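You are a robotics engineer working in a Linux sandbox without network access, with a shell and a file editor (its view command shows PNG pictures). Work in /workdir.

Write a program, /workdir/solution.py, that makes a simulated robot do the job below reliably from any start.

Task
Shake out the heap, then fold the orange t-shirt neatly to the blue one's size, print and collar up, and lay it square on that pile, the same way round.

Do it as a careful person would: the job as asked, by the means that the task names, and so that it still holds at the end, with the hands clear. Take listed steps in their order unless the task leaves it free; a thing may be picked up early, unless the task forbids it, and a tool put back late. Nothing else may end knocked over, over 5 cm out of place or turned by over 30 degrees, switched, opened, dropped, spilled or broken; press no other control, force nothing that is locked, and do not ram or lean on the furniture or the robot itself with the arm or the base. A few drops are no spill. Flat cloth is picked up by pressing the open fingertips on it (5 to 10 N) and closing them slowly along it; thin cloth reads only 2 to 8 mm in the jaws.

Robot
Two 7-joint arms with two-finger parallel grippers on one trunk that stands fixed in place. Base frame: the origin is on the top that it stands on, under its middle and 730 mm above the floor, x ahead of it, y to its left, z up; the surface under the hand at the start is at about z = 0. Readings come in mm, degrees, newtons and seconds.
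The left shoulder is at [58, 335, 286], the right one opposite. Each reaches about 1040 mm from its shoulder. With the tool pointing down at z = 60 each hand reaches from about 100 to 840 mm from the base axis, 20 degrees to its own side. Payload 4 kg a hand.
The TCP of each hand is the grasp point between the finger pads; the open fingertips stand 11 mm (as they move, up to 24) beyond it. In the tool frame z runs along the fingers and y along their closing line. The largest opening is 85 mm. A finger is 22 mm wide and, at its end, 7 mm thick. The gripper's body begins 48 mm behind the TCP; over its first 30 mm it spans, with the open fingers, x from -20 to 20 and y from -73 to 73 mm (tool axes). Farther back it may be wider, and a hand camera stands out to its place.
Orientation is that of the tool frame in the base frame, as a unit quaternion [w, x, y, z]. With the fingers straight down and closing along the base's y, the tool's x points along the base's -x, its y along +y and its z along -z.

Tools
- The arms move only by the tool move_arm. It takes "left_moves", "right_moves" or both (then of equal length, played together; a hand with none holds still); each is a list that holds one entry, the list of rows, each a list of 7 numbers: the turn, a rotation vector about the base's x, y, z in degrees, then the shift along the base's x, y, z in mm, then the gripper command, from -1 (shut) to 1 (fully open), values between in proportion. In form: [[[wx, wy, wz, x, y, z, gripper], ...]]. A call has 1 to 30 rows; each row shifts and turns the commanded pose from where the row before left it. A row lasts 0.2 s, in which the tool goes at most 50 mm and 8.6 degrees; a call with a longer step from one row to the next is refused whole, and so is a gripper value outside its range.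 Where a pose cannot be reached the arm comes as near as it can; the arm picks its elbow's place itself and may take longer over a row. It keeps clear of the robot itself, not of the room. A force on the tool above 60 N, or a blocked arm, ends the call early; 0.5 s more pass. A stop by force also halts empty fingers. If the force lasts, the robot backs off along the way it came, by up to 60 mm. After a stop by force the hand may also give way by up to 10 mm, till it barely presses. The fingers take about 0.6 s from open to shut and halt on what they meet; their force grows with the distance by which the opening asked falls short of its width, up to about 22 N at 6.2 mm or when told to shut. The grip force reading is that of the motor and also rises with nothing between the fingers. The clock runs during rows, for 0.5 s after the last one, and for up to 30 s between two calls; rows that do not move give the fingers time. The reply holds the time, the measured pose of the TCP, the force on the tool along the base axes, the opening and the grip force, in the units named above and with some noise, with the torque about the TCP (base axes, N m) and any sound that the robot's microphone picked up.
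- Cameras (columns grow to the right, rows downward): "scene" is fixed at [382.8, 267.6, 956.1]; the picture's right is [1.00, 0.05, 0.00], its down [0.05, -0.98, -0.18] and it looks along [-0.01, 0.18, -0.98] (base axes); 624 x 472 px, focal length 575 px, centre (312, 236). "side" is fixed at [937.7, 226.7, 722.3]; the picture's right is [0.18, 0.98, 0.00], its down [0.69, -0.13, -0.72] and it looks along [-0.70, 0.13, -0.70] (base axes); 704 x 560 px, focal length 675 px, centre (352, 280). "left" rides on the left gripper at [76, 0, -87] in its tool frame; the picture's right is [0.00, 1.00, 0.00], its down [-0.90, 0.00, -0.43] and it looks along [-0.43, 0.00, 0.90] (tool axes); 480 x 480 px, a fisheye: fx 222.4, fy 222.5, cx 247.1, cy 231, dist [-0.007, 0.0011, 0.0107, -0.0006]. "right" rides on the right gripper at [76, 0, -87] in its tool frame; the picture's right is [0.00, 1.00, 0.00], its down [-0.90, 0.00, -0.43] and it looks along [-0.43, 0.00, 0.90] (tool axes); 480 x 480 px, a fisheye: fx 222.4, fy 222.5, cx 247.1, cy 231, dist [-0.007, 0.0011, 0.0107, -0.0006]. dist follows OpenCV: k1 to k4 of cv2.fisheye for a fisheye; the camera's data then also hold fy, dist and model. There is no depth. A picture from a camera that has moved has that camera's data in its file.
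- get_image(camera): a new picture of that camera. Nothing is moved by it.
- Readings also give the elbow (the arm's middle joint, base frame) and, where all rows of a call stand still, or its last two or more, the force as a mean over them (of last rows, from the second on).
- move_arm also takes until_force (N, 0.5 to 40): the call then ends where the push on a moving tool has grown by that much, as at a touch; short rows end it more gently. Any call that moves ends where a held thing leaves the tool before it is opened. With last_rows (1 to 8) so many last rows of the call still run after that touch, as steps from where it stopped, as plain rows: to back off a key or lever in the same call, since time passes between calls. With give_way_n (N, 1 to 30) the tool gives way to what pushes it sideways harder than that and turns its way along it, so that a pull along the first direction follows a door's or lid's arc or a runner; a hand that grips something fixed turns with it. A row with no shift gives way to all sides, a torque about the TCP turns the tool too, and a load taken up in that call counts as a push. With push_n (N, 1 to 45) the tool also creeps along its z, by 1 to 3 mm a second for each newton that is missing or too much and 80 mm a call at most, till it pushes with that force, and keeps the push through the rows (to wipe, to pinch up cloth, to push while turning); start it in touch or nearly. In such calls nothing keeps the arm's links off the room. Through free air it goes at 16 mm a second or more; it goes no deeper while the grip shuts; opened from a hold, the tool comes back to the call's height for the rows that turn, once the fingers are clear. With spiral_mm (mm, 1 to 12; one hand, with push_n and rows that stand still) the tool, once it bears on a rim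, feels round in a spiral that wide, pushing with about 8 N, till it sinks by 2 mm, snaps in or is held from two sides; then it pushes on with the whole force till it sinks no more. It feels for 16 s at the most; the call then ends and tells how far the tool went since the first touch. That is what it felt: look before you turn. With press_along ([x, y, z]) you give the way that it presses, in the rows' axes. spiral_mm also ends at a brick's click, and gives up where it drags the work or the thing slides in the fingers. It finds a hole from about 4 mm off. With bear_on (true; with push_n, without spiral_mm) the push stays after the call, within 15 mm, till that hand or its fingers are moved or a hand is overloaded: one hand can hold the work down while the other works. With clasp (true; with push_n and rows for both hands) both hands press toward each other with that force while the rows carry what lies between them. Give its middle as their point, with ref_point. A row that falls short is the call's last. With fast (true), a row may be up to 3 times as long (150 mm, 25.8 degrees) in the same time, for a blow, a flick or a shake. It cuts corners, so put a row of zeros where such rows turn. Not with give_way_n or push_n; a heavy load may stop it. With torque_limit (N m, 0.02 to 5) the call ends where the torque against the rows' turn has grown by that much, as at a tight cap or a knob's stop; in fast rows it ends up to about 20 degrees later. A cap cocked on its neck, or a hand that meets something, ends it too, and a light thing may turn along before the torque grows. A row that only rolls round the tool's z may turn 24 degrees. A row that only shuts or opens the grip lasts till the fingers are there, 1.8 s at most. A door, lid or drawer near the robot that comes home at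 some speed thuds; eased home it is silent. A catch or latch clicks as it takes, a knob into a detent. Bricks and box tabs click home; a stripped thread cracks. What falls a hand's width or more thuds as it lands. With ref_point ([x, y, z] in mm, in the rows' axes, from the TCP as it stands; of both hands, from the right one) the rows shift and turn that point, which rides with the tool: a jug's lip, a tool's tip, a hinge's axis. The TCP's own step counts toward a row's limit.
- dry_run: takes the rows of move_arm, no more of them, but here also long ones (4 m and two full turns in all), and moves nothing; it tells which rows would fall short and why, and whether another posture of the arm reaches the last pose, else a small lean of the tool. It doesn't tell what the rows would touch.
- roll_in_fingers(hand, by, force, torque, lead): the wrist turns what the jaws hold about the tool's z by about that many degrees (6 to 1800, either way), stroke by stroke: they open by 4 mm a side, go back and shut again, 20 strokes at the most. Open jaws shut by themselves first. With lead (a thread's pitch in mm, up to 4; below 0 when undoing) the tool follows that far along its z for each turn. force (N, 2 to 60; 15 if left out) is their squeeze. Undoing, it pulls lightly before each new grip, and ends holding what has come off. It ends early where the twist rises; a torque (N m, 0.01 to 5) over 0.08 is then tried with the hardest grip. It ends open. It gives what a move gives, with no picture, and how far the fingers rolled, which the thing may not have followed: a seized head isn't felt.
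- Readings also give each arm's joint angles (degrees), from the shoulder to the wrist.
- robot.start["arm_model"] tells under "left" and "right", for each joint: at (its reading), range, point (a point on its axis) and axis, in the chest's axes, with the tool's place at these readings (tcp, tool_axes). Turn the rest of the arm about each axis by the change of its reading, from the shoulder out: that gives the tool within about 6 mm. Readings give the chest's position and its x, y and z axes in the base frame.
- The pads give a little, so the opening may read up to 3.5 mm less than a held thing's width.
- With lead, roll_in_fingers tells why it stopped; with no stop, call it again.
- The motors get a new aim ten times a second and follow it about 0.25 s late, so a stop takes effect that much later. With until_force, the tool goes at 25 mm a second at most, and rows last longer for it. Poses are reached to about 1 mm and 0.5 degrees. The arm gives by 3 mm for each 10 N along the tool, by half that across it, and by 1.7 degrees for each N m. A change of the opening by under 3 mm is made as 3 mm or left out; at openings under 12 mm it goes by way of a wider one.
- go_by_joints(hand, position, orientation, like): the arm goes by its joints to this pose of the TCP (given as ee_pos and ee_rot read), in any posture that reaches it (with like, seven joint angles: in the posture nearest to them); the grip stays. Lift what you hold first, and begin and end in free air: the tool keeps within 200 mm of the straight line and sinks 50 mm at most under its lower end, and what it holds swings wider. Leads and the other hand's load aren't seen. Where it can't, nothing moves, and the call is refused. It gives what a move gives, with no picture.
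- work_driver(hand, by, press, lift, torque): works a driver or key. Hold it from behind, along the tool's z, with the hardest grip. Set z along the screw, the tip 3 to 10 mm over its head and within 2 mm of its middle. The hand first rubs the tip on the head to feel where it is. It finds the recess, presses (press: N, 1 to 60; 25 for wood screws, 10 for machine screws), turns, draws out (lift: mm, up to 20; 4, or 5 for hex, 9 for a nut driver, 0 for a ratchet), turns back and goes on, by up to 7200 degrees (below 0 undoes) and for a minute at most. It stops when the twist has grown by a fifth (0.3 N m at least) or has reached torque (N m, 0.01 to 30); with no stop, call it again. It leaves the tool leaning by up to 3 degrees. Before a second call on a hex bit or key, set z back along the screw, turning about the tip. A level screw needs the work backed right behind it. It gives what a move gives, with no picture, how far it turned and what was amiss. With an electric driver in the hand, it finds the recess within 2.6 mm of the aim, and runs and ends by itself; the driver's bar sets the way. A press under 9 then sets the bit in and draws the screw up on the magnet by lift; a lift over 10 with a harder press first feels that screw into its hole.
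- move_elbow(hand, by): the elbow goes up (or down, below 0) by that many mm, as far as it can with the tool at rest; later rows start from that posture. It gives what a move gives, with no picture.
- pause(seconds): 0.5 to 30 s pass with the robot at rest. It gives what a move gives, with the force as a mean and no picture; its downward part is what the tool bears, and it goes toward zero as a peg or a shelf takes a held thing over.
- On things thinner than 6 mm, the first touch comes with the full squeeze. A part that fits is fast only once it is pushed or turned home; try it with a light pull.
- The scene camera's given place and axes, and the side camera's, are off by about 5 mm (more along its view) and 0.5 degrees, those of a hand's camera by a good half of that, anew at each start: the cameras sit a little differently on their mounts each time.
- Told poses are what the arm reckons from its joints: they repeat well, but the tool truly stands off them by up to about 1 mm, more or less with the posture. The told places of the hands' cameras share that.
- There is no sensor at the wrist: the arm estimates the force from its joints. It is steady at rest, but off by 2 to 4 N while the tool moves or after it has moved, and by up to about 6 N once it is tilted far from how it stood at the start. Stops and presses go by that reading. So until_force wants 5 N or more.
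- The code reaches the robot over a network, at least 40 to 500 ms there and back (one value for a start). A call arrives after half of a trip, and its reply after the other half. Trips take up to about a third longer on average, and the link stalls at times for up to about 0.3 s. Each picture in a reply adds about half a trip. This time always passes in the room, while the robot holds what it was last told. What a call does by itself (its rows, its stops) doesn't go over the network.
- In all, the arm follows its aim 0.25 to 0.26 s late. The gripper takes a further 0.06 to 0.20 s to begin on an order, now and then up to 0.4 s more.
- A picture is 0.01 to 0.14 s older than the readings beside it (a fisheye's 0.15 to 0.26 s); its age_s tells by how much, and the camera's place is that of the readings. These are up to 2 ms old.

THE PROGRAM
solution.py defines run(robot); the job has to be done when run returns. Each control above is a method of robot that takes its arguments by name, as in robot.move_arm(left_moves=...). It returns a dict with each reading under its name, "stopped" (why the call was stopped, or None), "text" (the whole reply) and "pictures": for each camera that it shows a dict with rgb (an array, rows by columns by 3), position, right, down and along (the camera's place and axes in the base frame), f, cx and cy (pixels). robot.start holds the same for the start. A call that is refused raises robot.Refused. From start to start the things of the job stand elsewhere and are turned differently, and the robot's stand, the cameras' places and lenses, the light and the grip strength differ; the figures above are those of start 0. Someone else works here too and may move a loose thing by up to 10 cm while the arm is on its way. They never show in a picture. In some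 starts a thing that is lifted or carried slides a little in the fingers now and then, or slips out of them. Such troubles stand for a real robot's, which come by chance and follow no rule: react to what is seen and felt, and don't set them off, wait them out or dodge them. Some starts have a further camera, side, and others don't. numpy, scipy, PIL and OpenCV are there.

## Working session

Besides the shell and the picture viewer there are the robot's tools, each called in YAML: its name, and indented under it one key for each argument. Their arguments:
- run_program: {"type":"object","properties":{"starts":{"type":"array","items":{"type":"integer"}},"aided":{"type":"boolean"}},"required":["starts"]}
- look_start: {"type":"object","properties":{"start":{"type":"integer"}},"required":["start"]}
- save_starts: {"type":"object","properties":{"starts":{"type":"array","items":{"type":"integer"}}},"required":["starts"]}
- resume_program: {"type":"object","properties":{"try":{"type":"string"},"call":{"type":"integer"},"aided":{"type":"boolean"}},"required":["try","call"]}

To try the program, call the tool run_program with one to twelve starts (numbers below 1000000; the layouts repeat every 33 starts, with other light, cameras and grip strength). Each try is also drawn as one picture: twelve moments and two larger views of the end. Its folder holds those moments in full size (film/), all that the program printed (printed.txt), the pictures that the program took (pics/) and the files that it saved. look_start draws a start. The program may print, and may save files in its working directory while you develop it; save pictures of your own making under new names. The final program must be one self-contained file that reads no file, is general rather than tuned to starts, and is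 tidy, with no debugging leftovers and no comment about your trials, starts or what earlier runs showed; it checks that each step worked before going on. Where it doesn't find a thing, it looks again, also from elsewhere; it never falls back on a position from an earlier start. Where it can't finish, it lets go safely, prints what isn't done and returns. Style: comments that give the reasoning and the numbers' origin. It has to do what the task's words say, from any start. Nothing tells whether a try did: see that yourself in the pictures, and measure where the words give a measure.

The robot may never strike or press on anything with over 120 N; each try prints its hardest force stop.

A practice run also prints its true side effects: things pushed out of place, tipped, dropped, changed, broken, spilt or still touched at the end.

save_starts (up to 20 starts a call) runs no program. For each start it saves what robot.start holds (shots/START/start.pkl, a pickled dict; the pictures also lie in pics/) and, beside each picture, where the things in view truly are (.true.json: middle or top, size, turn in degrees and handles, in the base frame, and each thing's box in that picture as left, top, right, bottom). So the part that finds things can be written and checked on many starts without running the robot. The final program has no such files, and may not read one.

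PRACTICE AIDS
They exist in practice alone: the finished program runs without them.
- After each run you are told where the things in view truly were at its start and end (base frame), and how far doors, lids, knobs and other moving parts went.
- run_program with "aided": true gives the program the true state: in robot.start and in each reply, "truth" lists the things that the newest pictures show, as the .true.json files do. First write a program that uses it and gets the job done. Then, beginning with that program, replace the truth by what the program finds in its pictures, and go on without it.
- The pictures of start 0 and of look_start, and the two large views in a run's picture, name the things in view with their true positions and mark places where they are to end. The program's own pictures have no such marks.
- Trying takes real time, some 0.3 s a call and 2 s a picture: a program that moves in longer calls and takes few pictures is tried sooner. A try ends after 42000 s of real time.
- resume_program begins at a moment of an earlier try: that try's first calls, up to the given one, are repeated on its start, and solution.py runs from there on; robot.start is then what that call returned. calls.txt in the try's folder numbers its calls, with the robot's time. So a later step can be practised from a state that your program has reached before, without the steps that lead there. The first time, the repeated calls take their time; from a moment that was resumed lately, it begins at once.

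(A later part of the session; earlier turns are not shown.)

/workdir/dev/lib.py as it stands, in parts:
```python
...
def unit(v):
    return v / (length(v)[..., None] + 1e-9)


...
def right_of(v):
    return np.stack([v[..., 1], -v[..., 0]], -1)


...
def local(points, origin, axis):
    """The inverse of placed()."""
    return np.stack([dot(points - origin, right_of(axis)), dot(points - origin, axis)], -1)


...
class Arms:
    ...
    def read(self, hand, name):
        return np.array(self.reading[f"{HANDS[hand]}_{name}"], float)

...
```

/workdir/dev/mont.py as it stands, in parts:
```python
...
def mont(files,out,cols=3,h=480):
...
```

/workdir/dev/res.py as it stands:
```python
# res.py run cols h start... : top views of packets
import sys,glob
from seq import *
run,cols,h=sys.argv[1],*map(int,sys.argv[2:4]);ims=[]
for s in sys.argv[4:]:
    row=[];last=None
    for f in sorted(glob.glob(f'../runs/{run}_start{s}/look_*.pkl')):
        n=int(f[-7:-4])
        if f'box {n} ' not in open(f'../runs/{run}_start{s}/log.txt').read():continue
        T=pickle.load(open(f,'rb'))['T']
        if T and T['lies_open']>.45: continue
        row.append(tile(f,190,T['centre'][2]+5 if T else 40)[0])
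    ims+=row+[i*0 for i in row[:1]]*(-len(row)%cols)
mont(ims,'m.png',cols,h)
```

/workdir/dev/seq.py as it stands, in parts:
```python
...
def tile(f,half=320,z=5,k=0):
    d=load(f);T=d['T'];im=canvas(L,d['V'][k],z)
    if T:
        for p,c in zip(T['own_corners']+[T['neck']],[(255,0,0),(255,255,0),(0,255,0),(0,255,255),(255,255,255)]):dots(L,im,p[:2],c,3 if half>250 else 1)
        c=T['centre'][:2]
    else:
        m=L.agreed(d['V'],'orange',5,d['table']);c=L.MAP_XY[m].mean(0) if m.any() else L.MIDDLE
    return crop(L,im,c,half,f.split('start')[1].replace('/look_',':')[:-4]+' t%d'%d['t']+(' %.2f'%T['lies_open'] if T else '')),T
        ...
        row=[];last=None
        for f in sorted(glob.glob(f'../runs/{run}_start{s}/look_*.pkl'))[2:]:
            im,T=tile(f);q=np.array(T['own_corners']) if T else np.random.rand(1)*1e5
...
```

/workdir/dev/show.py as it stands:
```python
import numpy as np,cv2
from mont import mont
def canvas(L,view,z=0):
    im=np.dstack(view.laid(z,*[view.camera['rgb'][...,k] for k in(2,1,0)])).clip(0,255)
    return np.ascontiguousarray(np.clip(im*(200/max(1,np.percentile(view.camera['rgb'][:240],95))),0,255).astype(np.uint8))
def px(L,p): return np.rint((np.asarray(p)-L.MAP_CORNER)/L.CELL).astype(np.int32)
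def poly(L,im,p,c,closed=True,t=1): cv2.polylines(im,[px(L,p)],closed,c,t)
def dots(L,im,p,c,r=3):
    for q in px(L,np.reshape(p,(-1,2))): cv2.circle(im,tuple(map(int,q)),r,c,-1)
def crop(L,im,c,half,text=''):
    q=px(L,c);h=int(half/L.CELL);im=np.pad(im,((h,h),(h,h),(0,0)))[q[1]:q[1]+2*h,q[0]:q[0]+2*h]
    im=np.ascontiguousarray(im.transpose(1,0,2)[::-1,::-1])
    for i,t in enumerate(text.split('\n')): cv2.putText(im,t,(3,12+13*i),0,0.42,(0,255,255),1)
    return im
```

View /workdir/dev/m.png

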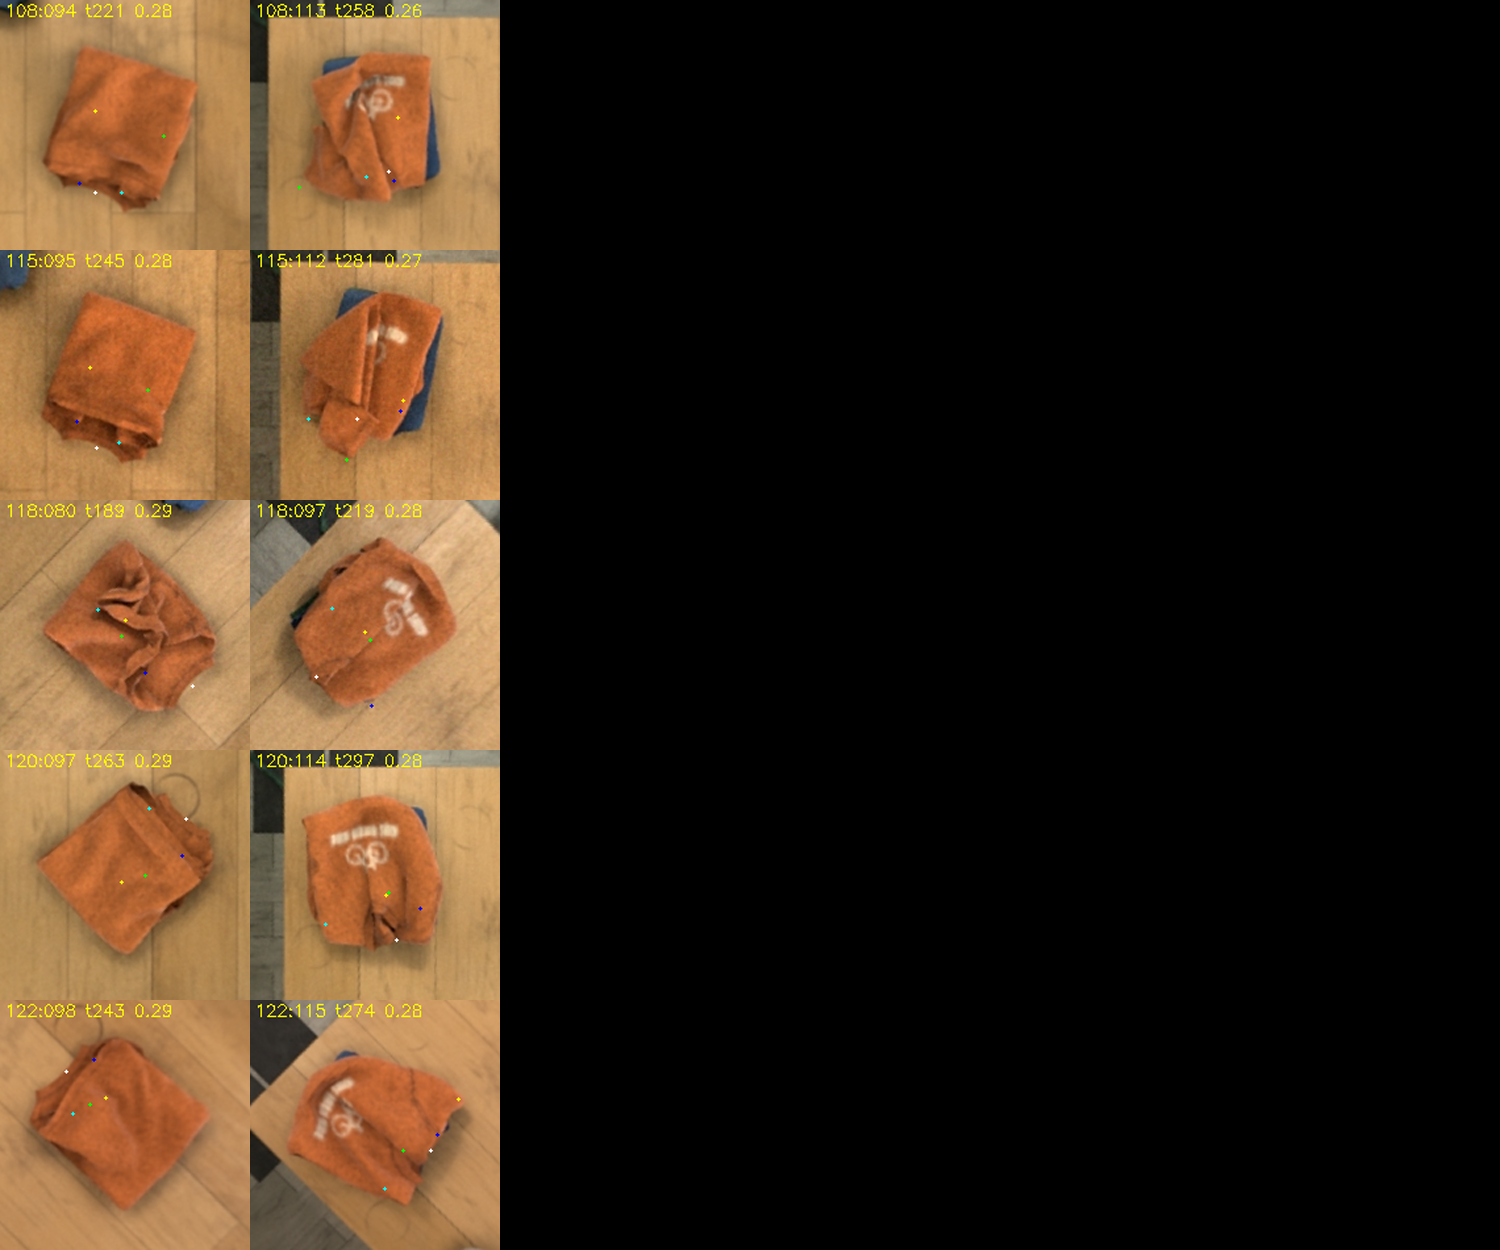

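```bash
cd /workdir/dev; OMP_NUM_THREADS=1 python3 res.py 008 7 230 14 16 17 19 23
```

```text
(no output)
```

View /workdir/dev/m.png

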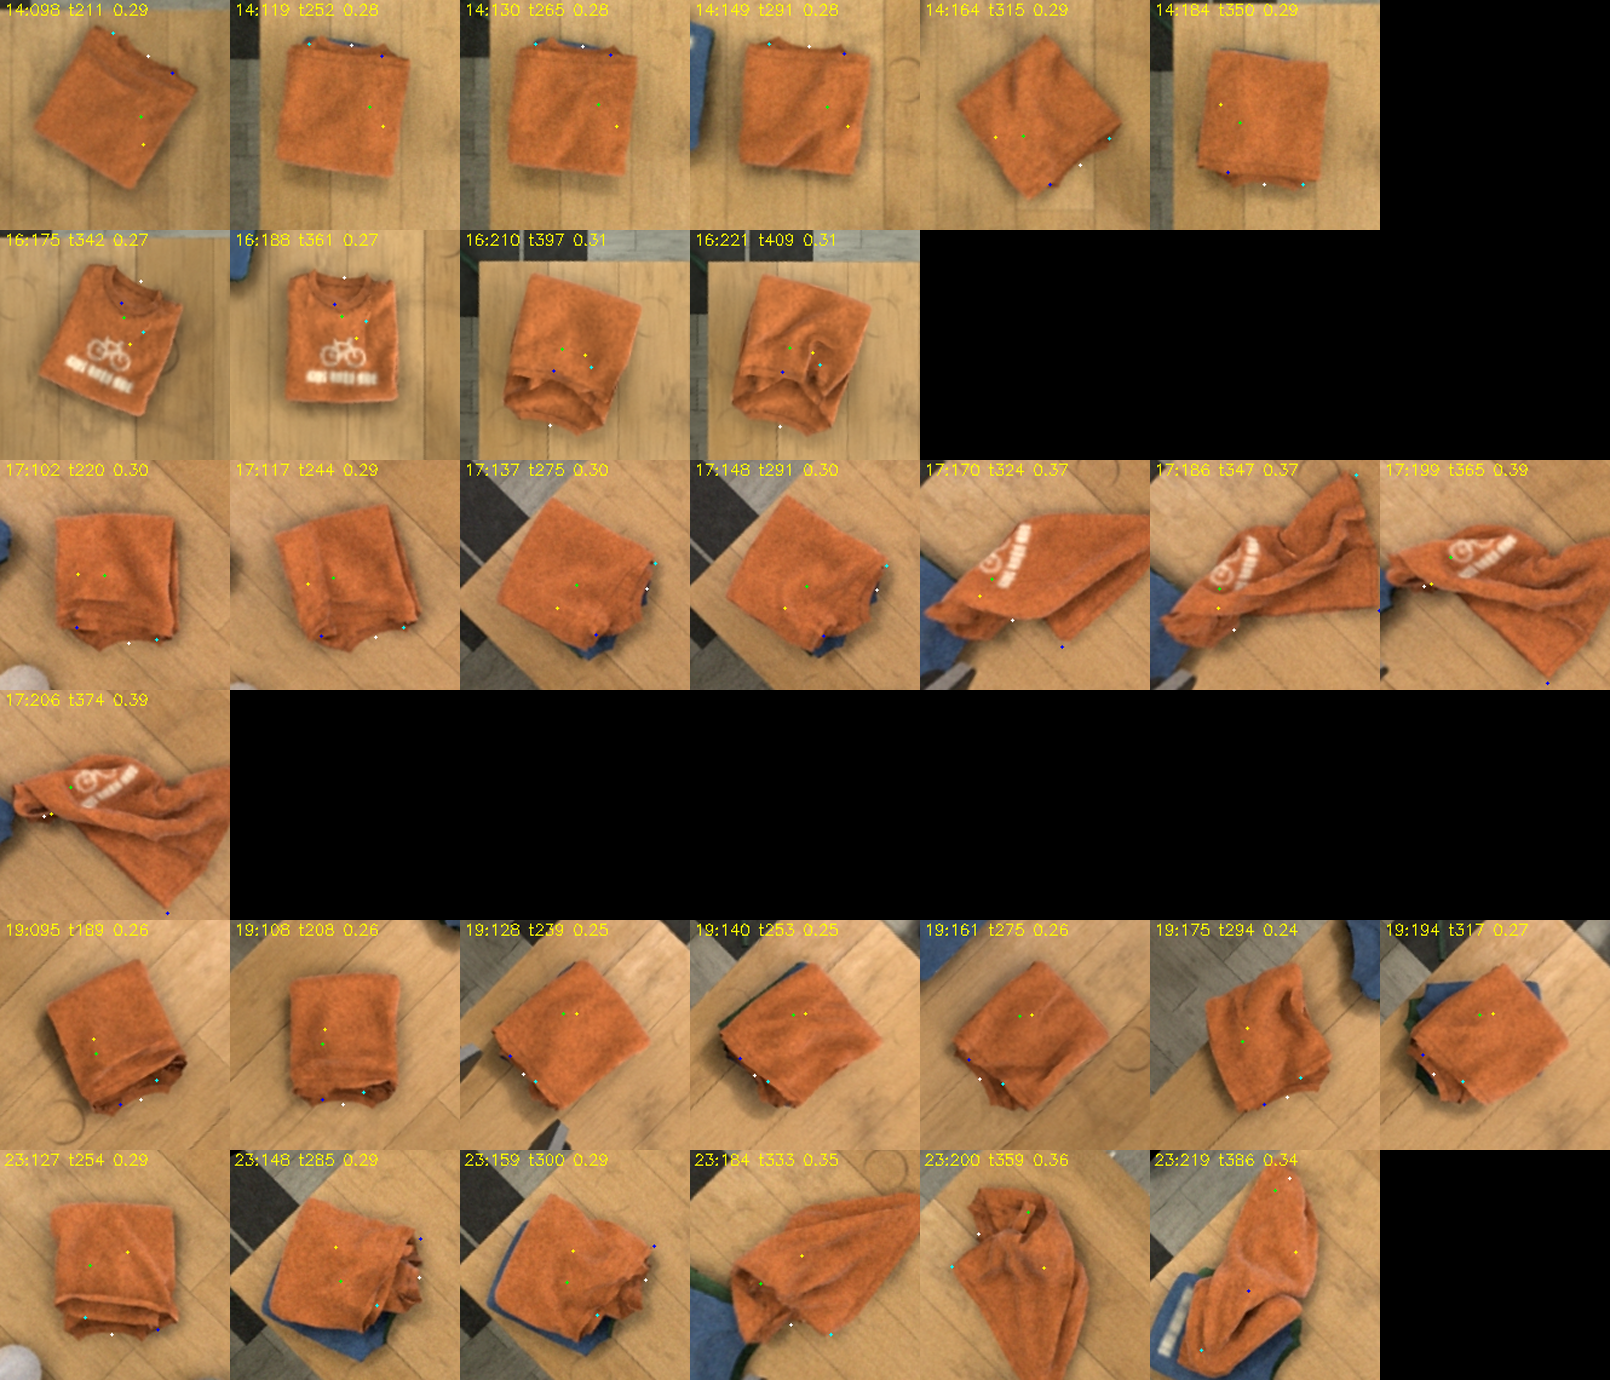

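```bash
cd /workdir/dev; cat > flats.py <<'EOF'
# flats.py run cols h start... : looks from the first flat state on till the packet
import sys,glob,re
from seq import *
run,cols,h=sys.argv[1],*map(int,sys.argv[2:4]);ims=[]
for s in sys.argv[4:]:
    log=open(f'../runs/{run}_start{s}/log.txt').read()
    m=re.search(r'cloth (\d+) overlap \S+ flat True',log)
    if not m: continue
    fs=[f for f in sorted(glob.glob(f'../runs/{run}_start{s}/look_*.pkl'))]
    k=[int(f[-7:-4]) for f in fs].index(int(m[1]))
    row=[tile(f,300)[0] for f in fs[k-1:k-1+cols//2]]
    ims+=row+[row[0]*0]*(-len(row)%(cols//2))
mont(ims,'m.png',cols,h)
EOF
OMP_NUM_THREADS=1 python3 flats.py 008 8 215 3 8 11 14 16 17 19 21 22 23 26
```

```text
(no output)
```

View /workdir/dev/m.png

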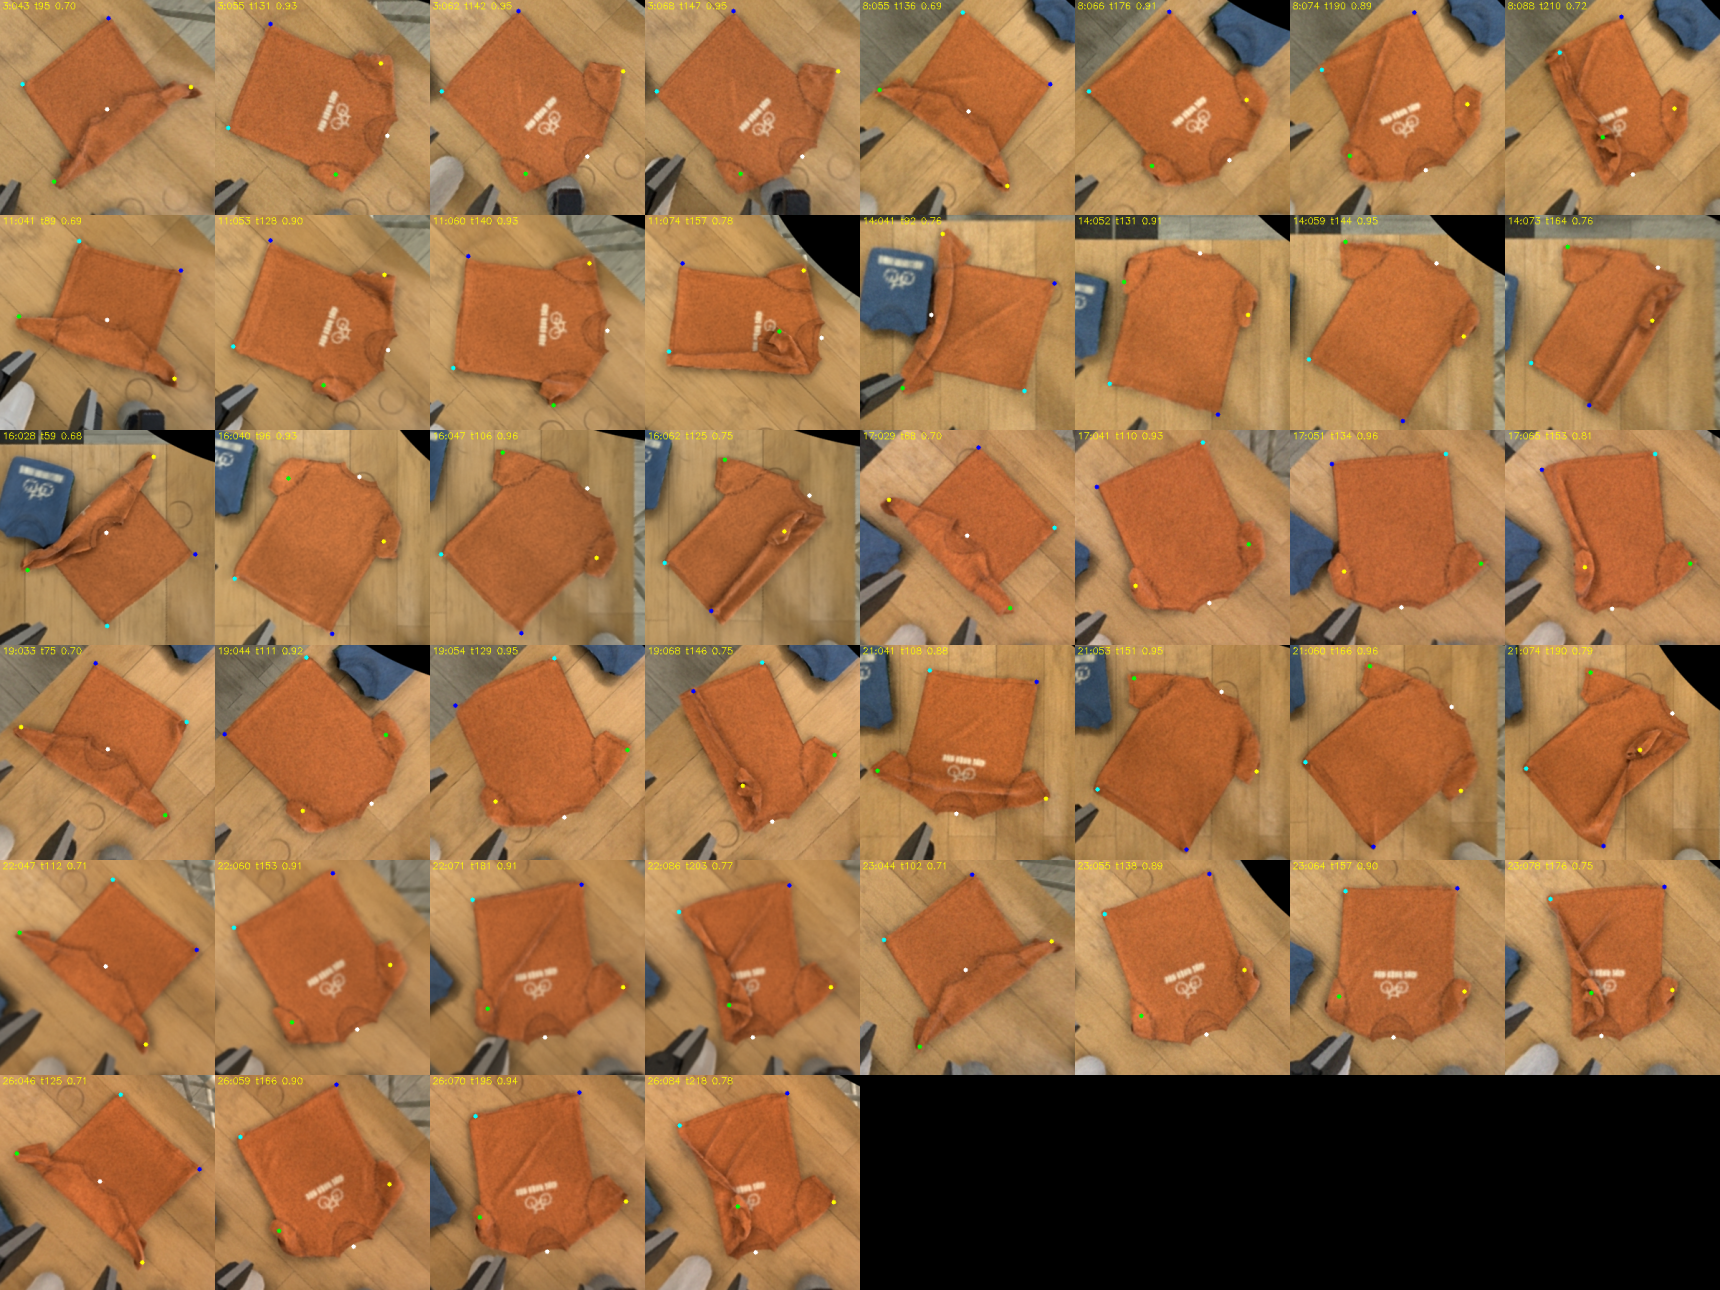

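```bash
cd /workdir/dev; cat > pick.py <<'EOF'
# pick.py run cols h half start:from:to ... : hand camera looks laid flat
import sys,glob,re
from seq import *
run,cols,h,half=sys.argv[1],*map(int,sys.argv[2:5]);ims=[]
for a in sys.argv[5:]:
    s,lo,hi=map(int,a.split(':'))
    row=[tile(f,half,10)[0] for f in sorted(glob.glob(f'../runs/{run}_start{s}/look_*.pkl')) if lo<=int(f[-7:-4])<=hi]
    ims+=row+[i*0 for i in row[:1]]*(-len(row)%cols if len(row)>2 else 0)
mont(ims,'m.png',cols,h)
EOF
OMP_NUM_THREADS=1 python3 pick.py 008 5 290 270 17:60:105 22:80:140 23:70:130 26:80:135 14:70:90 19:60:85
```

```text
(no output)
```

View /workdir/dev/m.png

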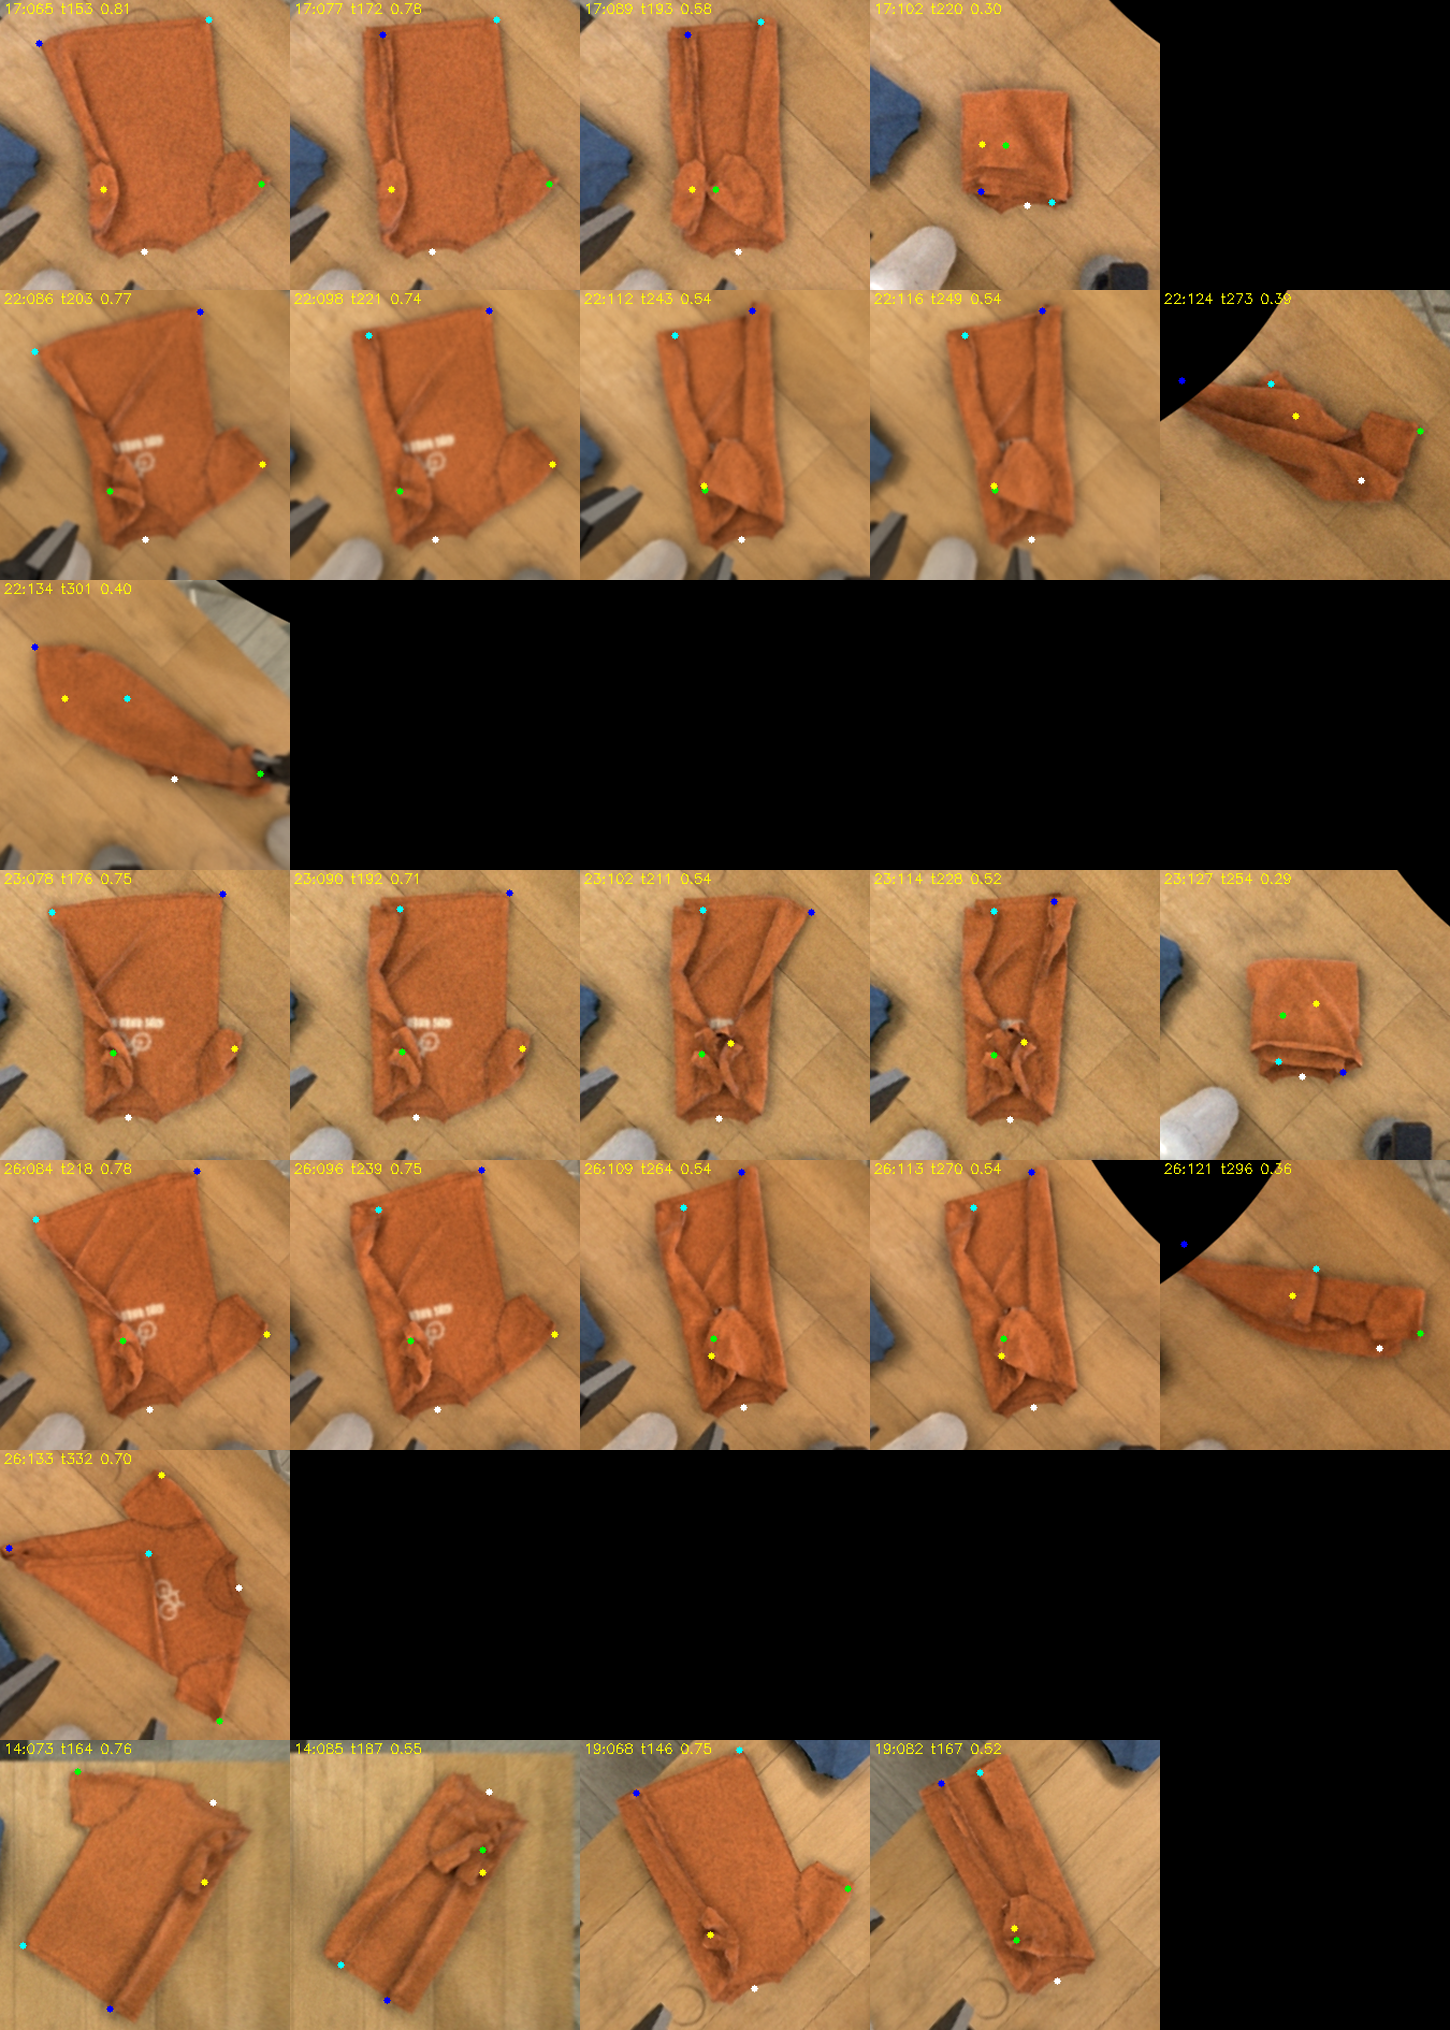

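```bash
cd /workdir/dev; cat > cuffs.py <<'EOF'
import sys,glob,re,numpy as np,lib as L
def states(f):
    out=[];cur=None
    for l in open(f):
        m=re.match(r'(\d+) (\S+) ',l)
        if m: cur=(int(m[1]),m[2])
        if l.startswith('    #T'):
            p=l.split();out.append((*cur,np.array(eval(p[1]),float),np.array(eval(p[2]),float),l[l.index('{'):].strip()))
        if l.startswith('plan lay_by_hem') and 'NO' not in l: out.append('HEM')
    return out
def frame(c,n):
    o=(c[0,:2]+c[3,:2])/2;a=L.right_of(L.unit(c[0,:2]-c[3,:2]));s=np.sign(a@(n[:2]-o));return o,a*s,s
if __name__=='__main__':
  for f in sorted(sum([glob.glob(f'../runs/{r}_start*/log.txt') for r in sys.argv[1:]],[])):
    S=states(f)
    for i,s in enumerate(S):
        if isinstance(s,str):
            b=S[i-1];a=next((x for x in S[i+1:] if not isinstance(x,str) and x[1].endswith('release')),None)
            if a is None or isinstance(b,str): continue
            fb,fa=frame(b[2],b[3]),frame(a[2],a[3]);cu=lambda x,F:[[abs(int(q[0])),int(q[1]),int(x[2][k,2])] for k in(1,2) for q in[L.local(x[2][k,:2],*F[:2])]]
            print(f.split('/')[2],a[0],'FLIP' if fb[2]!=fa[2] else 'same','face',int(fa[2]),'before',cu(b,fb),'after',cu(a,fa),'neck',L.local(a[3][:2],*fa[:2]).astype(int),a[4][-18:])
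EOF
python3 cuffs.py 005 006 007 008
```

```text
006_start66 48 FLIP face 1 before [[77, 157, 8], [191, 418, 10]] after [[86, 306, 4], [96, 405, 15]] neck [ 26 250] 'lies_open': 0.55}
006_start66 62 FLIP face -1 before [[86, 306, 4], [96, 405, 15]] after [[237, 298, 15], [92, 363, 20]] neck [-183  250]  'lies_open': 0.9}
006_start69 66 FLIP face 1 before [[209, 286, 2], [106, 427, 1]] after [[239, 287, 16], [18, 392, 1]] neck [203 252] 'lies_open': 0.92}
006_start80 70 same face -1 before [[231, 295, 11], [17, 420, 16]] after [[171, 319, 2], [158, 342, 5]] neck [-251  158] 'lies_open': 0.95}
006_start80 82 FLIP face 1 before [[171, 319, 2], [158, 342, 5]] after [[187, 305, 17], [132, 396, 7]] neck [235 164] 'lies_open': 0.96}
006_start83 41 same face 1 before [[88, -143, 2], [346, 28, 3]] after [[157, 238, 11], [155, 336, 21]] neck [253 112] 'lies_open': 0.82}
006_start91 67 same face 1 before [[184, 4, 2], [93, 140, 1]] after [[180, 67, 1], [70, 393, 3]] neck [ 94 254] 'lies_open': 0.76}
007_start107 86 same face 1 before [[193, 295, 13], [18, 363, 14]] after [[157, 318, 10], [162, 315, 1]] neck [264 194] 'lies_open': 0.89}
007_start108 58 same face 1 before [[214, 293, 13], [17, 454, 6]] after [[150, 306, 12], [156, 321, 1]] neck [271 168]  'lies_open': 0.9}
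007_start110 53 same face -1 before [[209, 307, 5], [95, 438, 13]] after [[146, 318, 7], [161, 322, 10]] neck [-272  160] 'lies_open': 0.91}
007_start113 85 same face 1 before [[241, 298, 9], [10, 441, 11]] after [[147, 320, 9], [171, 296, 1]] neck [269 149] 'lies_open': 0.92}
007_start115 59 same face 1 before [[250, 282, 12], [13, 454, 14]] after [[165, 315, 11], [142, 332, 1]] neck [261 171] 'lies_open': 0.93}
007_start116 100 same face 1 before [[200, 292, 1], [71, 442, 1]] after [[169, 321, 2], [108, 363, 1]] neck [239 225] 'lies_open': 0.92}
007_start117 49 same face -1 before [[214, 296, 13], [67, 441, 12]] after [[149, 310, 11], [159, 308, 1]] neck [-268  153]  'lies_open': 0.9}
007_start117 60 FLIP face 1 before [[149, 310, 11], [159, 308, 1]] after [[115, 297, 18], [214, 326, 1]] neck [282 109] 'lies_open': 0.85}
007_start117 71 same face 1 before [[115, 297, 18], [214, 326, 1]] after [[151, 313, 11], [135, 332, 1]] neck [278 171]  'lies_open': 0.9}
007_start117 83 same face 1 before [[151, 313, 11], [135, 332, 1]] after [[168, 310, 8], [122, 332, 1]] neck [253 198] 'lies_open': 0.91}
007_start118 36 FLIP face 1 before [[213, 310, 7], [73, 442, 4]] after [[166, 304, 19], [115, 398, 8]] neck [256 203] 'lies_open': 0.89}
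007_start118 46 same face 1 before [[166, 304, 19], [115, 398, 8]] after [[169, 295, 11], [98, 399, 8]] neck [251 215] 'lies_open': 0.85}
007_start120 49 same face -1 before [[241, 229, 4], [53, 191, 12]] after [[188, 275, 7], [106, 290, 6]] neck [-242  135] 'lies_open': 0.85}
007_start120 61 FLIP face 1 before [[188, 275, 7], [106, 290, 6]] after [[198, 269, 9], [85, 417, 9]] neck [235 211] 'lies_open': 0.93}
007_start122 50 same face -1 before [[216, 287, 2], [30, 455, 15]] after [[143, 313, 4], [167, 328, 1]] neck [-277  157]  'lies_open': 0.9}
007_start122 61 FLIP face 1 before [[143, 313, 4], [167, 328, 1]] after [[195, 291, 19], [143, 342, 25]] neck [224 194] 'lies_open': 0.93}
008_start11 49 same face -1 before [[216, 288, 13], [2, 443, 2]] after [[180, 310, 3], [91, 344, 1]] neck [-234  198]  'lies_open': 0.9}
008_start11 167 same face -1 before [[211, 297, 6], [3, 445, 10]] after [[174, 305, 13], [138, 321, 1]] neck [-251  192] 'lies_open': 0.92}
008_start11 193 FLIP face 1 before [[224, 291, 11], [83, 364, 1]] after [[120, 314, 18], [128, 367, 2]] neck [264 178] 'lies_open': 0.87}
008_start14 49 same face 1 before [[214, 309, 2], [97, 439, 9]] after [[149, 315, 2], [134, 358, 4]] neck [272 178] 'lies_open': 0.91}
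008_start16 37 same face 1 before [[233, 304, 9], [3, 447, 4]] after [[145, 313, 11], [170, 318, 1]] neck [272 149] 'lies_open': 0.93}
008_start16 115 FLIP face 1 before [[219, 307, 2], [60, 432, 1]] after [[210, 297, 18], [93, 443, 2]] neck [225 228] 'lies_open': 0.96}
008_start17 37 same face 1 before [[214, 301, 4], [7, 430, 10]] after [[158, 319, 2], [154, 336, 4]] neck [266 176] 'lies_open': 0.93}
008_start19 41 same face 1 before [[220, 290, 9], [5, 448, 5]] after [[141, 313, 11], [168, 315, 1]] neck [275 149] 'lies_open': 0.92}
008_start21 49 FLIP face 1 before [[218, 293, 9], [48, 462, 10]] after [[187, 298, 15], [112, 428, 8]] neck [246 220] 'lies_open': 0.95}
008_start21 146 FLIP face 1 before [[273, 287, 11], [23, 452, 8]] after [[139, 312, 17], [150, 351, 5]] neck [278 148]  'lies_open': 0.9}
008_start21 157 same face 1 before [[139, 312, 17], [150, 351, 5]] after [[250, 305, 15], [61, 380, 5]] neck [201 246] 'lies_open': 0.97}
008_start22 56 same face -1 before [[211, 298, 7], [42, 458, 17]] after [[167, 314, 4], [142, 316, 1]] neck [-253  171] 'lies_open': 0.91}
008_start22 166 same face 1 before [[215, 301, 10], [13, 437, 8]] after [[145, 309, 13], [184, 306, 1]] neck [268 149] 'lies_open': 0.91}
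008_start23 52 same face -1 before [[215, 298, 3], [53, 461, 10]] after [[137, 314, 3], [165, 314, 4]] neck [-275  160] 'lies_open': 0.89}
008_start26 55 same face -1 before [[215, 296, 11], [76, 456, 17]] after [[153, 305, 11], [128, 333, 1]] neck [-263  168]  'lies_open': 0.9}
008_start26 156 same face 1 before [[218, 298, 6], [9, 440, 16]] after [[144, 316, 8], [171, 316, 1]] neck [273 157] 'lies_open': 0.92}
008_start3 52 same face -1 before [[216, 294, 11], [24, 447, 14]] after [[178, 311, 11], [148, 334, 1]] neck [-247  183] 'lies_open': 0.93}
008_start8 62 same face -1 before [[246, 301, 4], [45, 431, 17]] after [[143, 315, 1], [128, 320, 1]] neck [-258  147] 'lies_open': 0.91}
008_start8 158 same face -1 before [[226, 289, 2], [22, 464, 28]] after [[173, 317, 8], [125, 337, 1]] neck [-255  192]  'lies_open': 0.9}
008_start9 60 same face 1 before [[247, -100, 20], [370, 140, 4]] after [[280, -24, 13], [313, 263, 4]] neck [-62 228] 'lies_open': 0.63}
008_start9 72 same face 1 before [[280, -24, 13], [313, 263, 4]] after [[247, 222, 13], [22, 303, 1]] neck [140 233] 'lies_open': 0.77}
008_start9 83 same face 1 before [[247, 222, 13], [22, 303, 1]] after [[246, 223, 12], [19, 325, 1]] neck [145 241] 'lies_open': 0.82}
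008_start9 96 same face 1 before [[246, 223, 12], [19, 325, 1]] after [[246, 225, 15], [8, 323, 1]] neck [150 243] 'lies_open': 0.82}
008_start9 109 same face 1 before [[246, 225, 15], [8, 323, 1]] after [[235, 237, 13], [4, 330, 1]] neck [178 233] 'lies_open': 0.82}
008_start9 121 same face 1 before [[235, 237, 13], [4, 330, 1]] after [[204, 246, 15], [80, 324, 1]] neck [214 176] 'lies_open': 0.86}
008_start9 133 same face 1 before [[204, 246, 15], [80, 324, 1]] after [[219, 236, 18], [68, 330, 1]] neck [212 176]  'lies_open': 0.9}
008_start9 145 same face 1 before [[219, 237, 18], [68, 330, 1]] after [[223, 239, 2], [91, 318, 1]] neck [219 162] 'lies_open': 0.91}
```

```bash
cd /workdir/dev; sed -i 's/c\[3,:2\]/c[1,:2]/g; s/for k in(1,2)/for k in(2,3)/' cuffs.py; python3 cuffs.py 006 007 008 | grep -v start9 | sed "s/_start/:/; s/'lies_open': //; s/before//; s/, /,/g" | sort -k3,3 -k5,5
```

```text
006:69 66 FLIP face -1  [[204,341,1],[216,259,9]] after [[190,274,1],[226,332,6]] neck [-11 422] 0.92}
006:80 82 FLIP face -1  [[185,329,5],[156,348,1]] after [[230,323,7],[167,348,14]] neck [  5 416] 0.96}
006:83 41 FLIP face -1  [[240,287,3],[69,135,9]] after [[191,319,21],[141,275,1]] neck [ 38 399] 0.82}
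007:117 60 FLIP face -1  [[157,308,1],[150,307,3]] after [[216,324,1],[115,297,1]] neck [ -8 417] 0.85}
007:118 36 FLIP face -1  [[232,307,4],[217,299,-42]] after [[224,288,8],[175,284,2]] neck [-18 414] 0.89}
007:120 61 FLIP face -1  [[131,294,6],[162,335,3]] after [[227,306,9],[193,283,1]] neck [  3 414] 0.93}
007:122 61 FLIP face -1  [[175,311,1],[152,296,1]] after [[170,341,25],[172,344,8]] neck [-16 410] 0.93}
008:11 193 FLIP face -1  [[153,317,1],[219,311,1]] after [[221,247,2],[145,270,1]] neck [-38 391] 0.87}
008:16 115 FLIP face -1  [[206,303,1],[230,263,13]] after [[229,327,2],[214,281,2]] neck [  8 411] 0.96}
008:21 146 FLIP face -1  [[207,335,8],[268,319,7]] after [[197,289,5],[154,281,1]] neck [  5 417]  0.9}
008:21 49 FLIP face -1  [[265,294,10],[210,320,12]] after [[239,314,8],[189,291,1]] neck [-15 419] 0.95}
006:66 62 FLIP face 1  [[238,190,15],[163,125,12]] after [[127,335,20],[237,294,8]] neck [ -5 391]  0.9}
006:66 48 same face -1  [[376,102,10],[0,-110,1]] after [[238,190,15],[163,125,12]] neck [-89 108] 0.55}
007:107 86 same face -1  [[180,219,14],[199,275,4]] after [[145,320,1],[169,293,1]] neck [-21 418] 0.89}
007:108 58 same face -1  [[256,262,6],[215,290,19]] after [[160,307,1],[161,285,1]] neck [ -3 418]  0.9}
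007:113 85 same face -1  [[222,281,11],[241,298,7]] after [[140,319,1],[156,302,1]] neck [  5 418] 0.92}
007:115 59 same face -1  [[222,283,14],[254,252,8]] after [[156,308,1],[176,291,1]] neck [ 11 417] 0.93}
007:116 100 same face -1  [[244,295,1],[203,281,28]] after [[187,280,1],[178,302,1]] neck [-42 402] 0.92}
007:117 71 same face -1  [[216,324,1],[115,297,1]] after [[167,287,1],[165,283,1]] neck [ -2 425]  0.9}
007:117 83 same face -1  [[167,287,1],[165,283,1]] after [[159,291,1],[174,295,1]] neck [-16 414] 0.91}
007:118 46 same face -1  [[224,288,8],[175,284,2]] after [[232,274,8],[169,295,3]] neck [-37 413] 0.85}
008:14 49 same face -1  [[240,327,9],[204,336,4]] after [[196,284,4],[161,290,1]] neck [-14 419] 0.91}
008:16 37 same face -1  [[232,261,4],[239,282,4]] after [[162,316,1],[155,294,1]] neck [  5 418] 0.93}
008:17 37 same face -1  [[229,245,10],[220,281,13]] after [[167,313,4],[169,297,1]] neck [ -3 420] 0.93}
008:19 41 same face -1  [[243,250,5],[227,263,2]] after [[170,308,1],[145,305,1]] neck [ -9 422] 0.92}
008:21 157 same face -1  [[197,289,5],[154,281,1]] after [[156,320,5],[240,342,9]] neck [  6 425] 0.97}
008:22 166 same face -1  [[242,227,8],[219,286,22]] after [[155,329,1],[151,299,1]] neck [  0 415] 0.91}
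008:26 156 same face -1  [[250,250,16],[211,321,20]] after [[158,315,1],[157,289,1]] neck [  0 418] 0.92}
006:80 70 same face 1  [[209,241,16],[238,267,8]] after [[185,329,5],[156,348,1]] neck [  2 424] 0.95}
007:110 53 same face 1  [[235,322,13],[207,314,17]] after [[164,307,10],[157,296,1]] neck [  4 419] 0.91}
007:117 49 same face 1  [[236,304,12],[212,301,19]] after [[157,308,1],[150,307,3]] neck [  4 420]  0.9}
007:120 49 same face 1  [[13,155,12],[239,247,13]] after [[131,294,6],[162,335,3]] neck [-33 418] 0.85}
007:122 50 same face 1  [[251,280,15],[218,282,9]] after [[175,311,1],[152,296,1]] neck [  7 423]  0.9}
008:11 167 same face 1  [[251,240,10],[214,288,16]] after [[149,313,1],[172,309,1]] neck [ 13 417] 0.92}
008:11 49 same face 1  [[250,248,2],[214,296,15]] after [[177,273,1],[170,332,9]] neck [ 25 409]  0.9}
008:22 56 same face 1  [[258,281,17],[212,294,17]] after [[142,309,1],[173,300,6]] neck [ -7 412] 0.91}
008:23 52 same face 1  [[249,299,10],[220,281,14]] after [[162,302,4],[152,284,1]] neck [ 10 415] 0.89}
008:26 55 same face 1  [[248,318,17],[214,299,25]] after [[183,282,1],[149,313,1]] neck [ 19 418]  0.9}
008:3 52 same face 1  [[247,269,14],[217,292,19]] after [[163,326,1],[170,327,1]] neck [  8 419] 0.93}
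008:8 158 same face 1  [[251,286,28],[228,279,8]] after [[163,299,1],[175,312,1]] neck [ 12 421]  0.9}
008:8 62 same face 1  [[196,316,17],[247,294,27]] after [[180,270,1],[136,327,1]] neck [ 16 411] 0.91}
```

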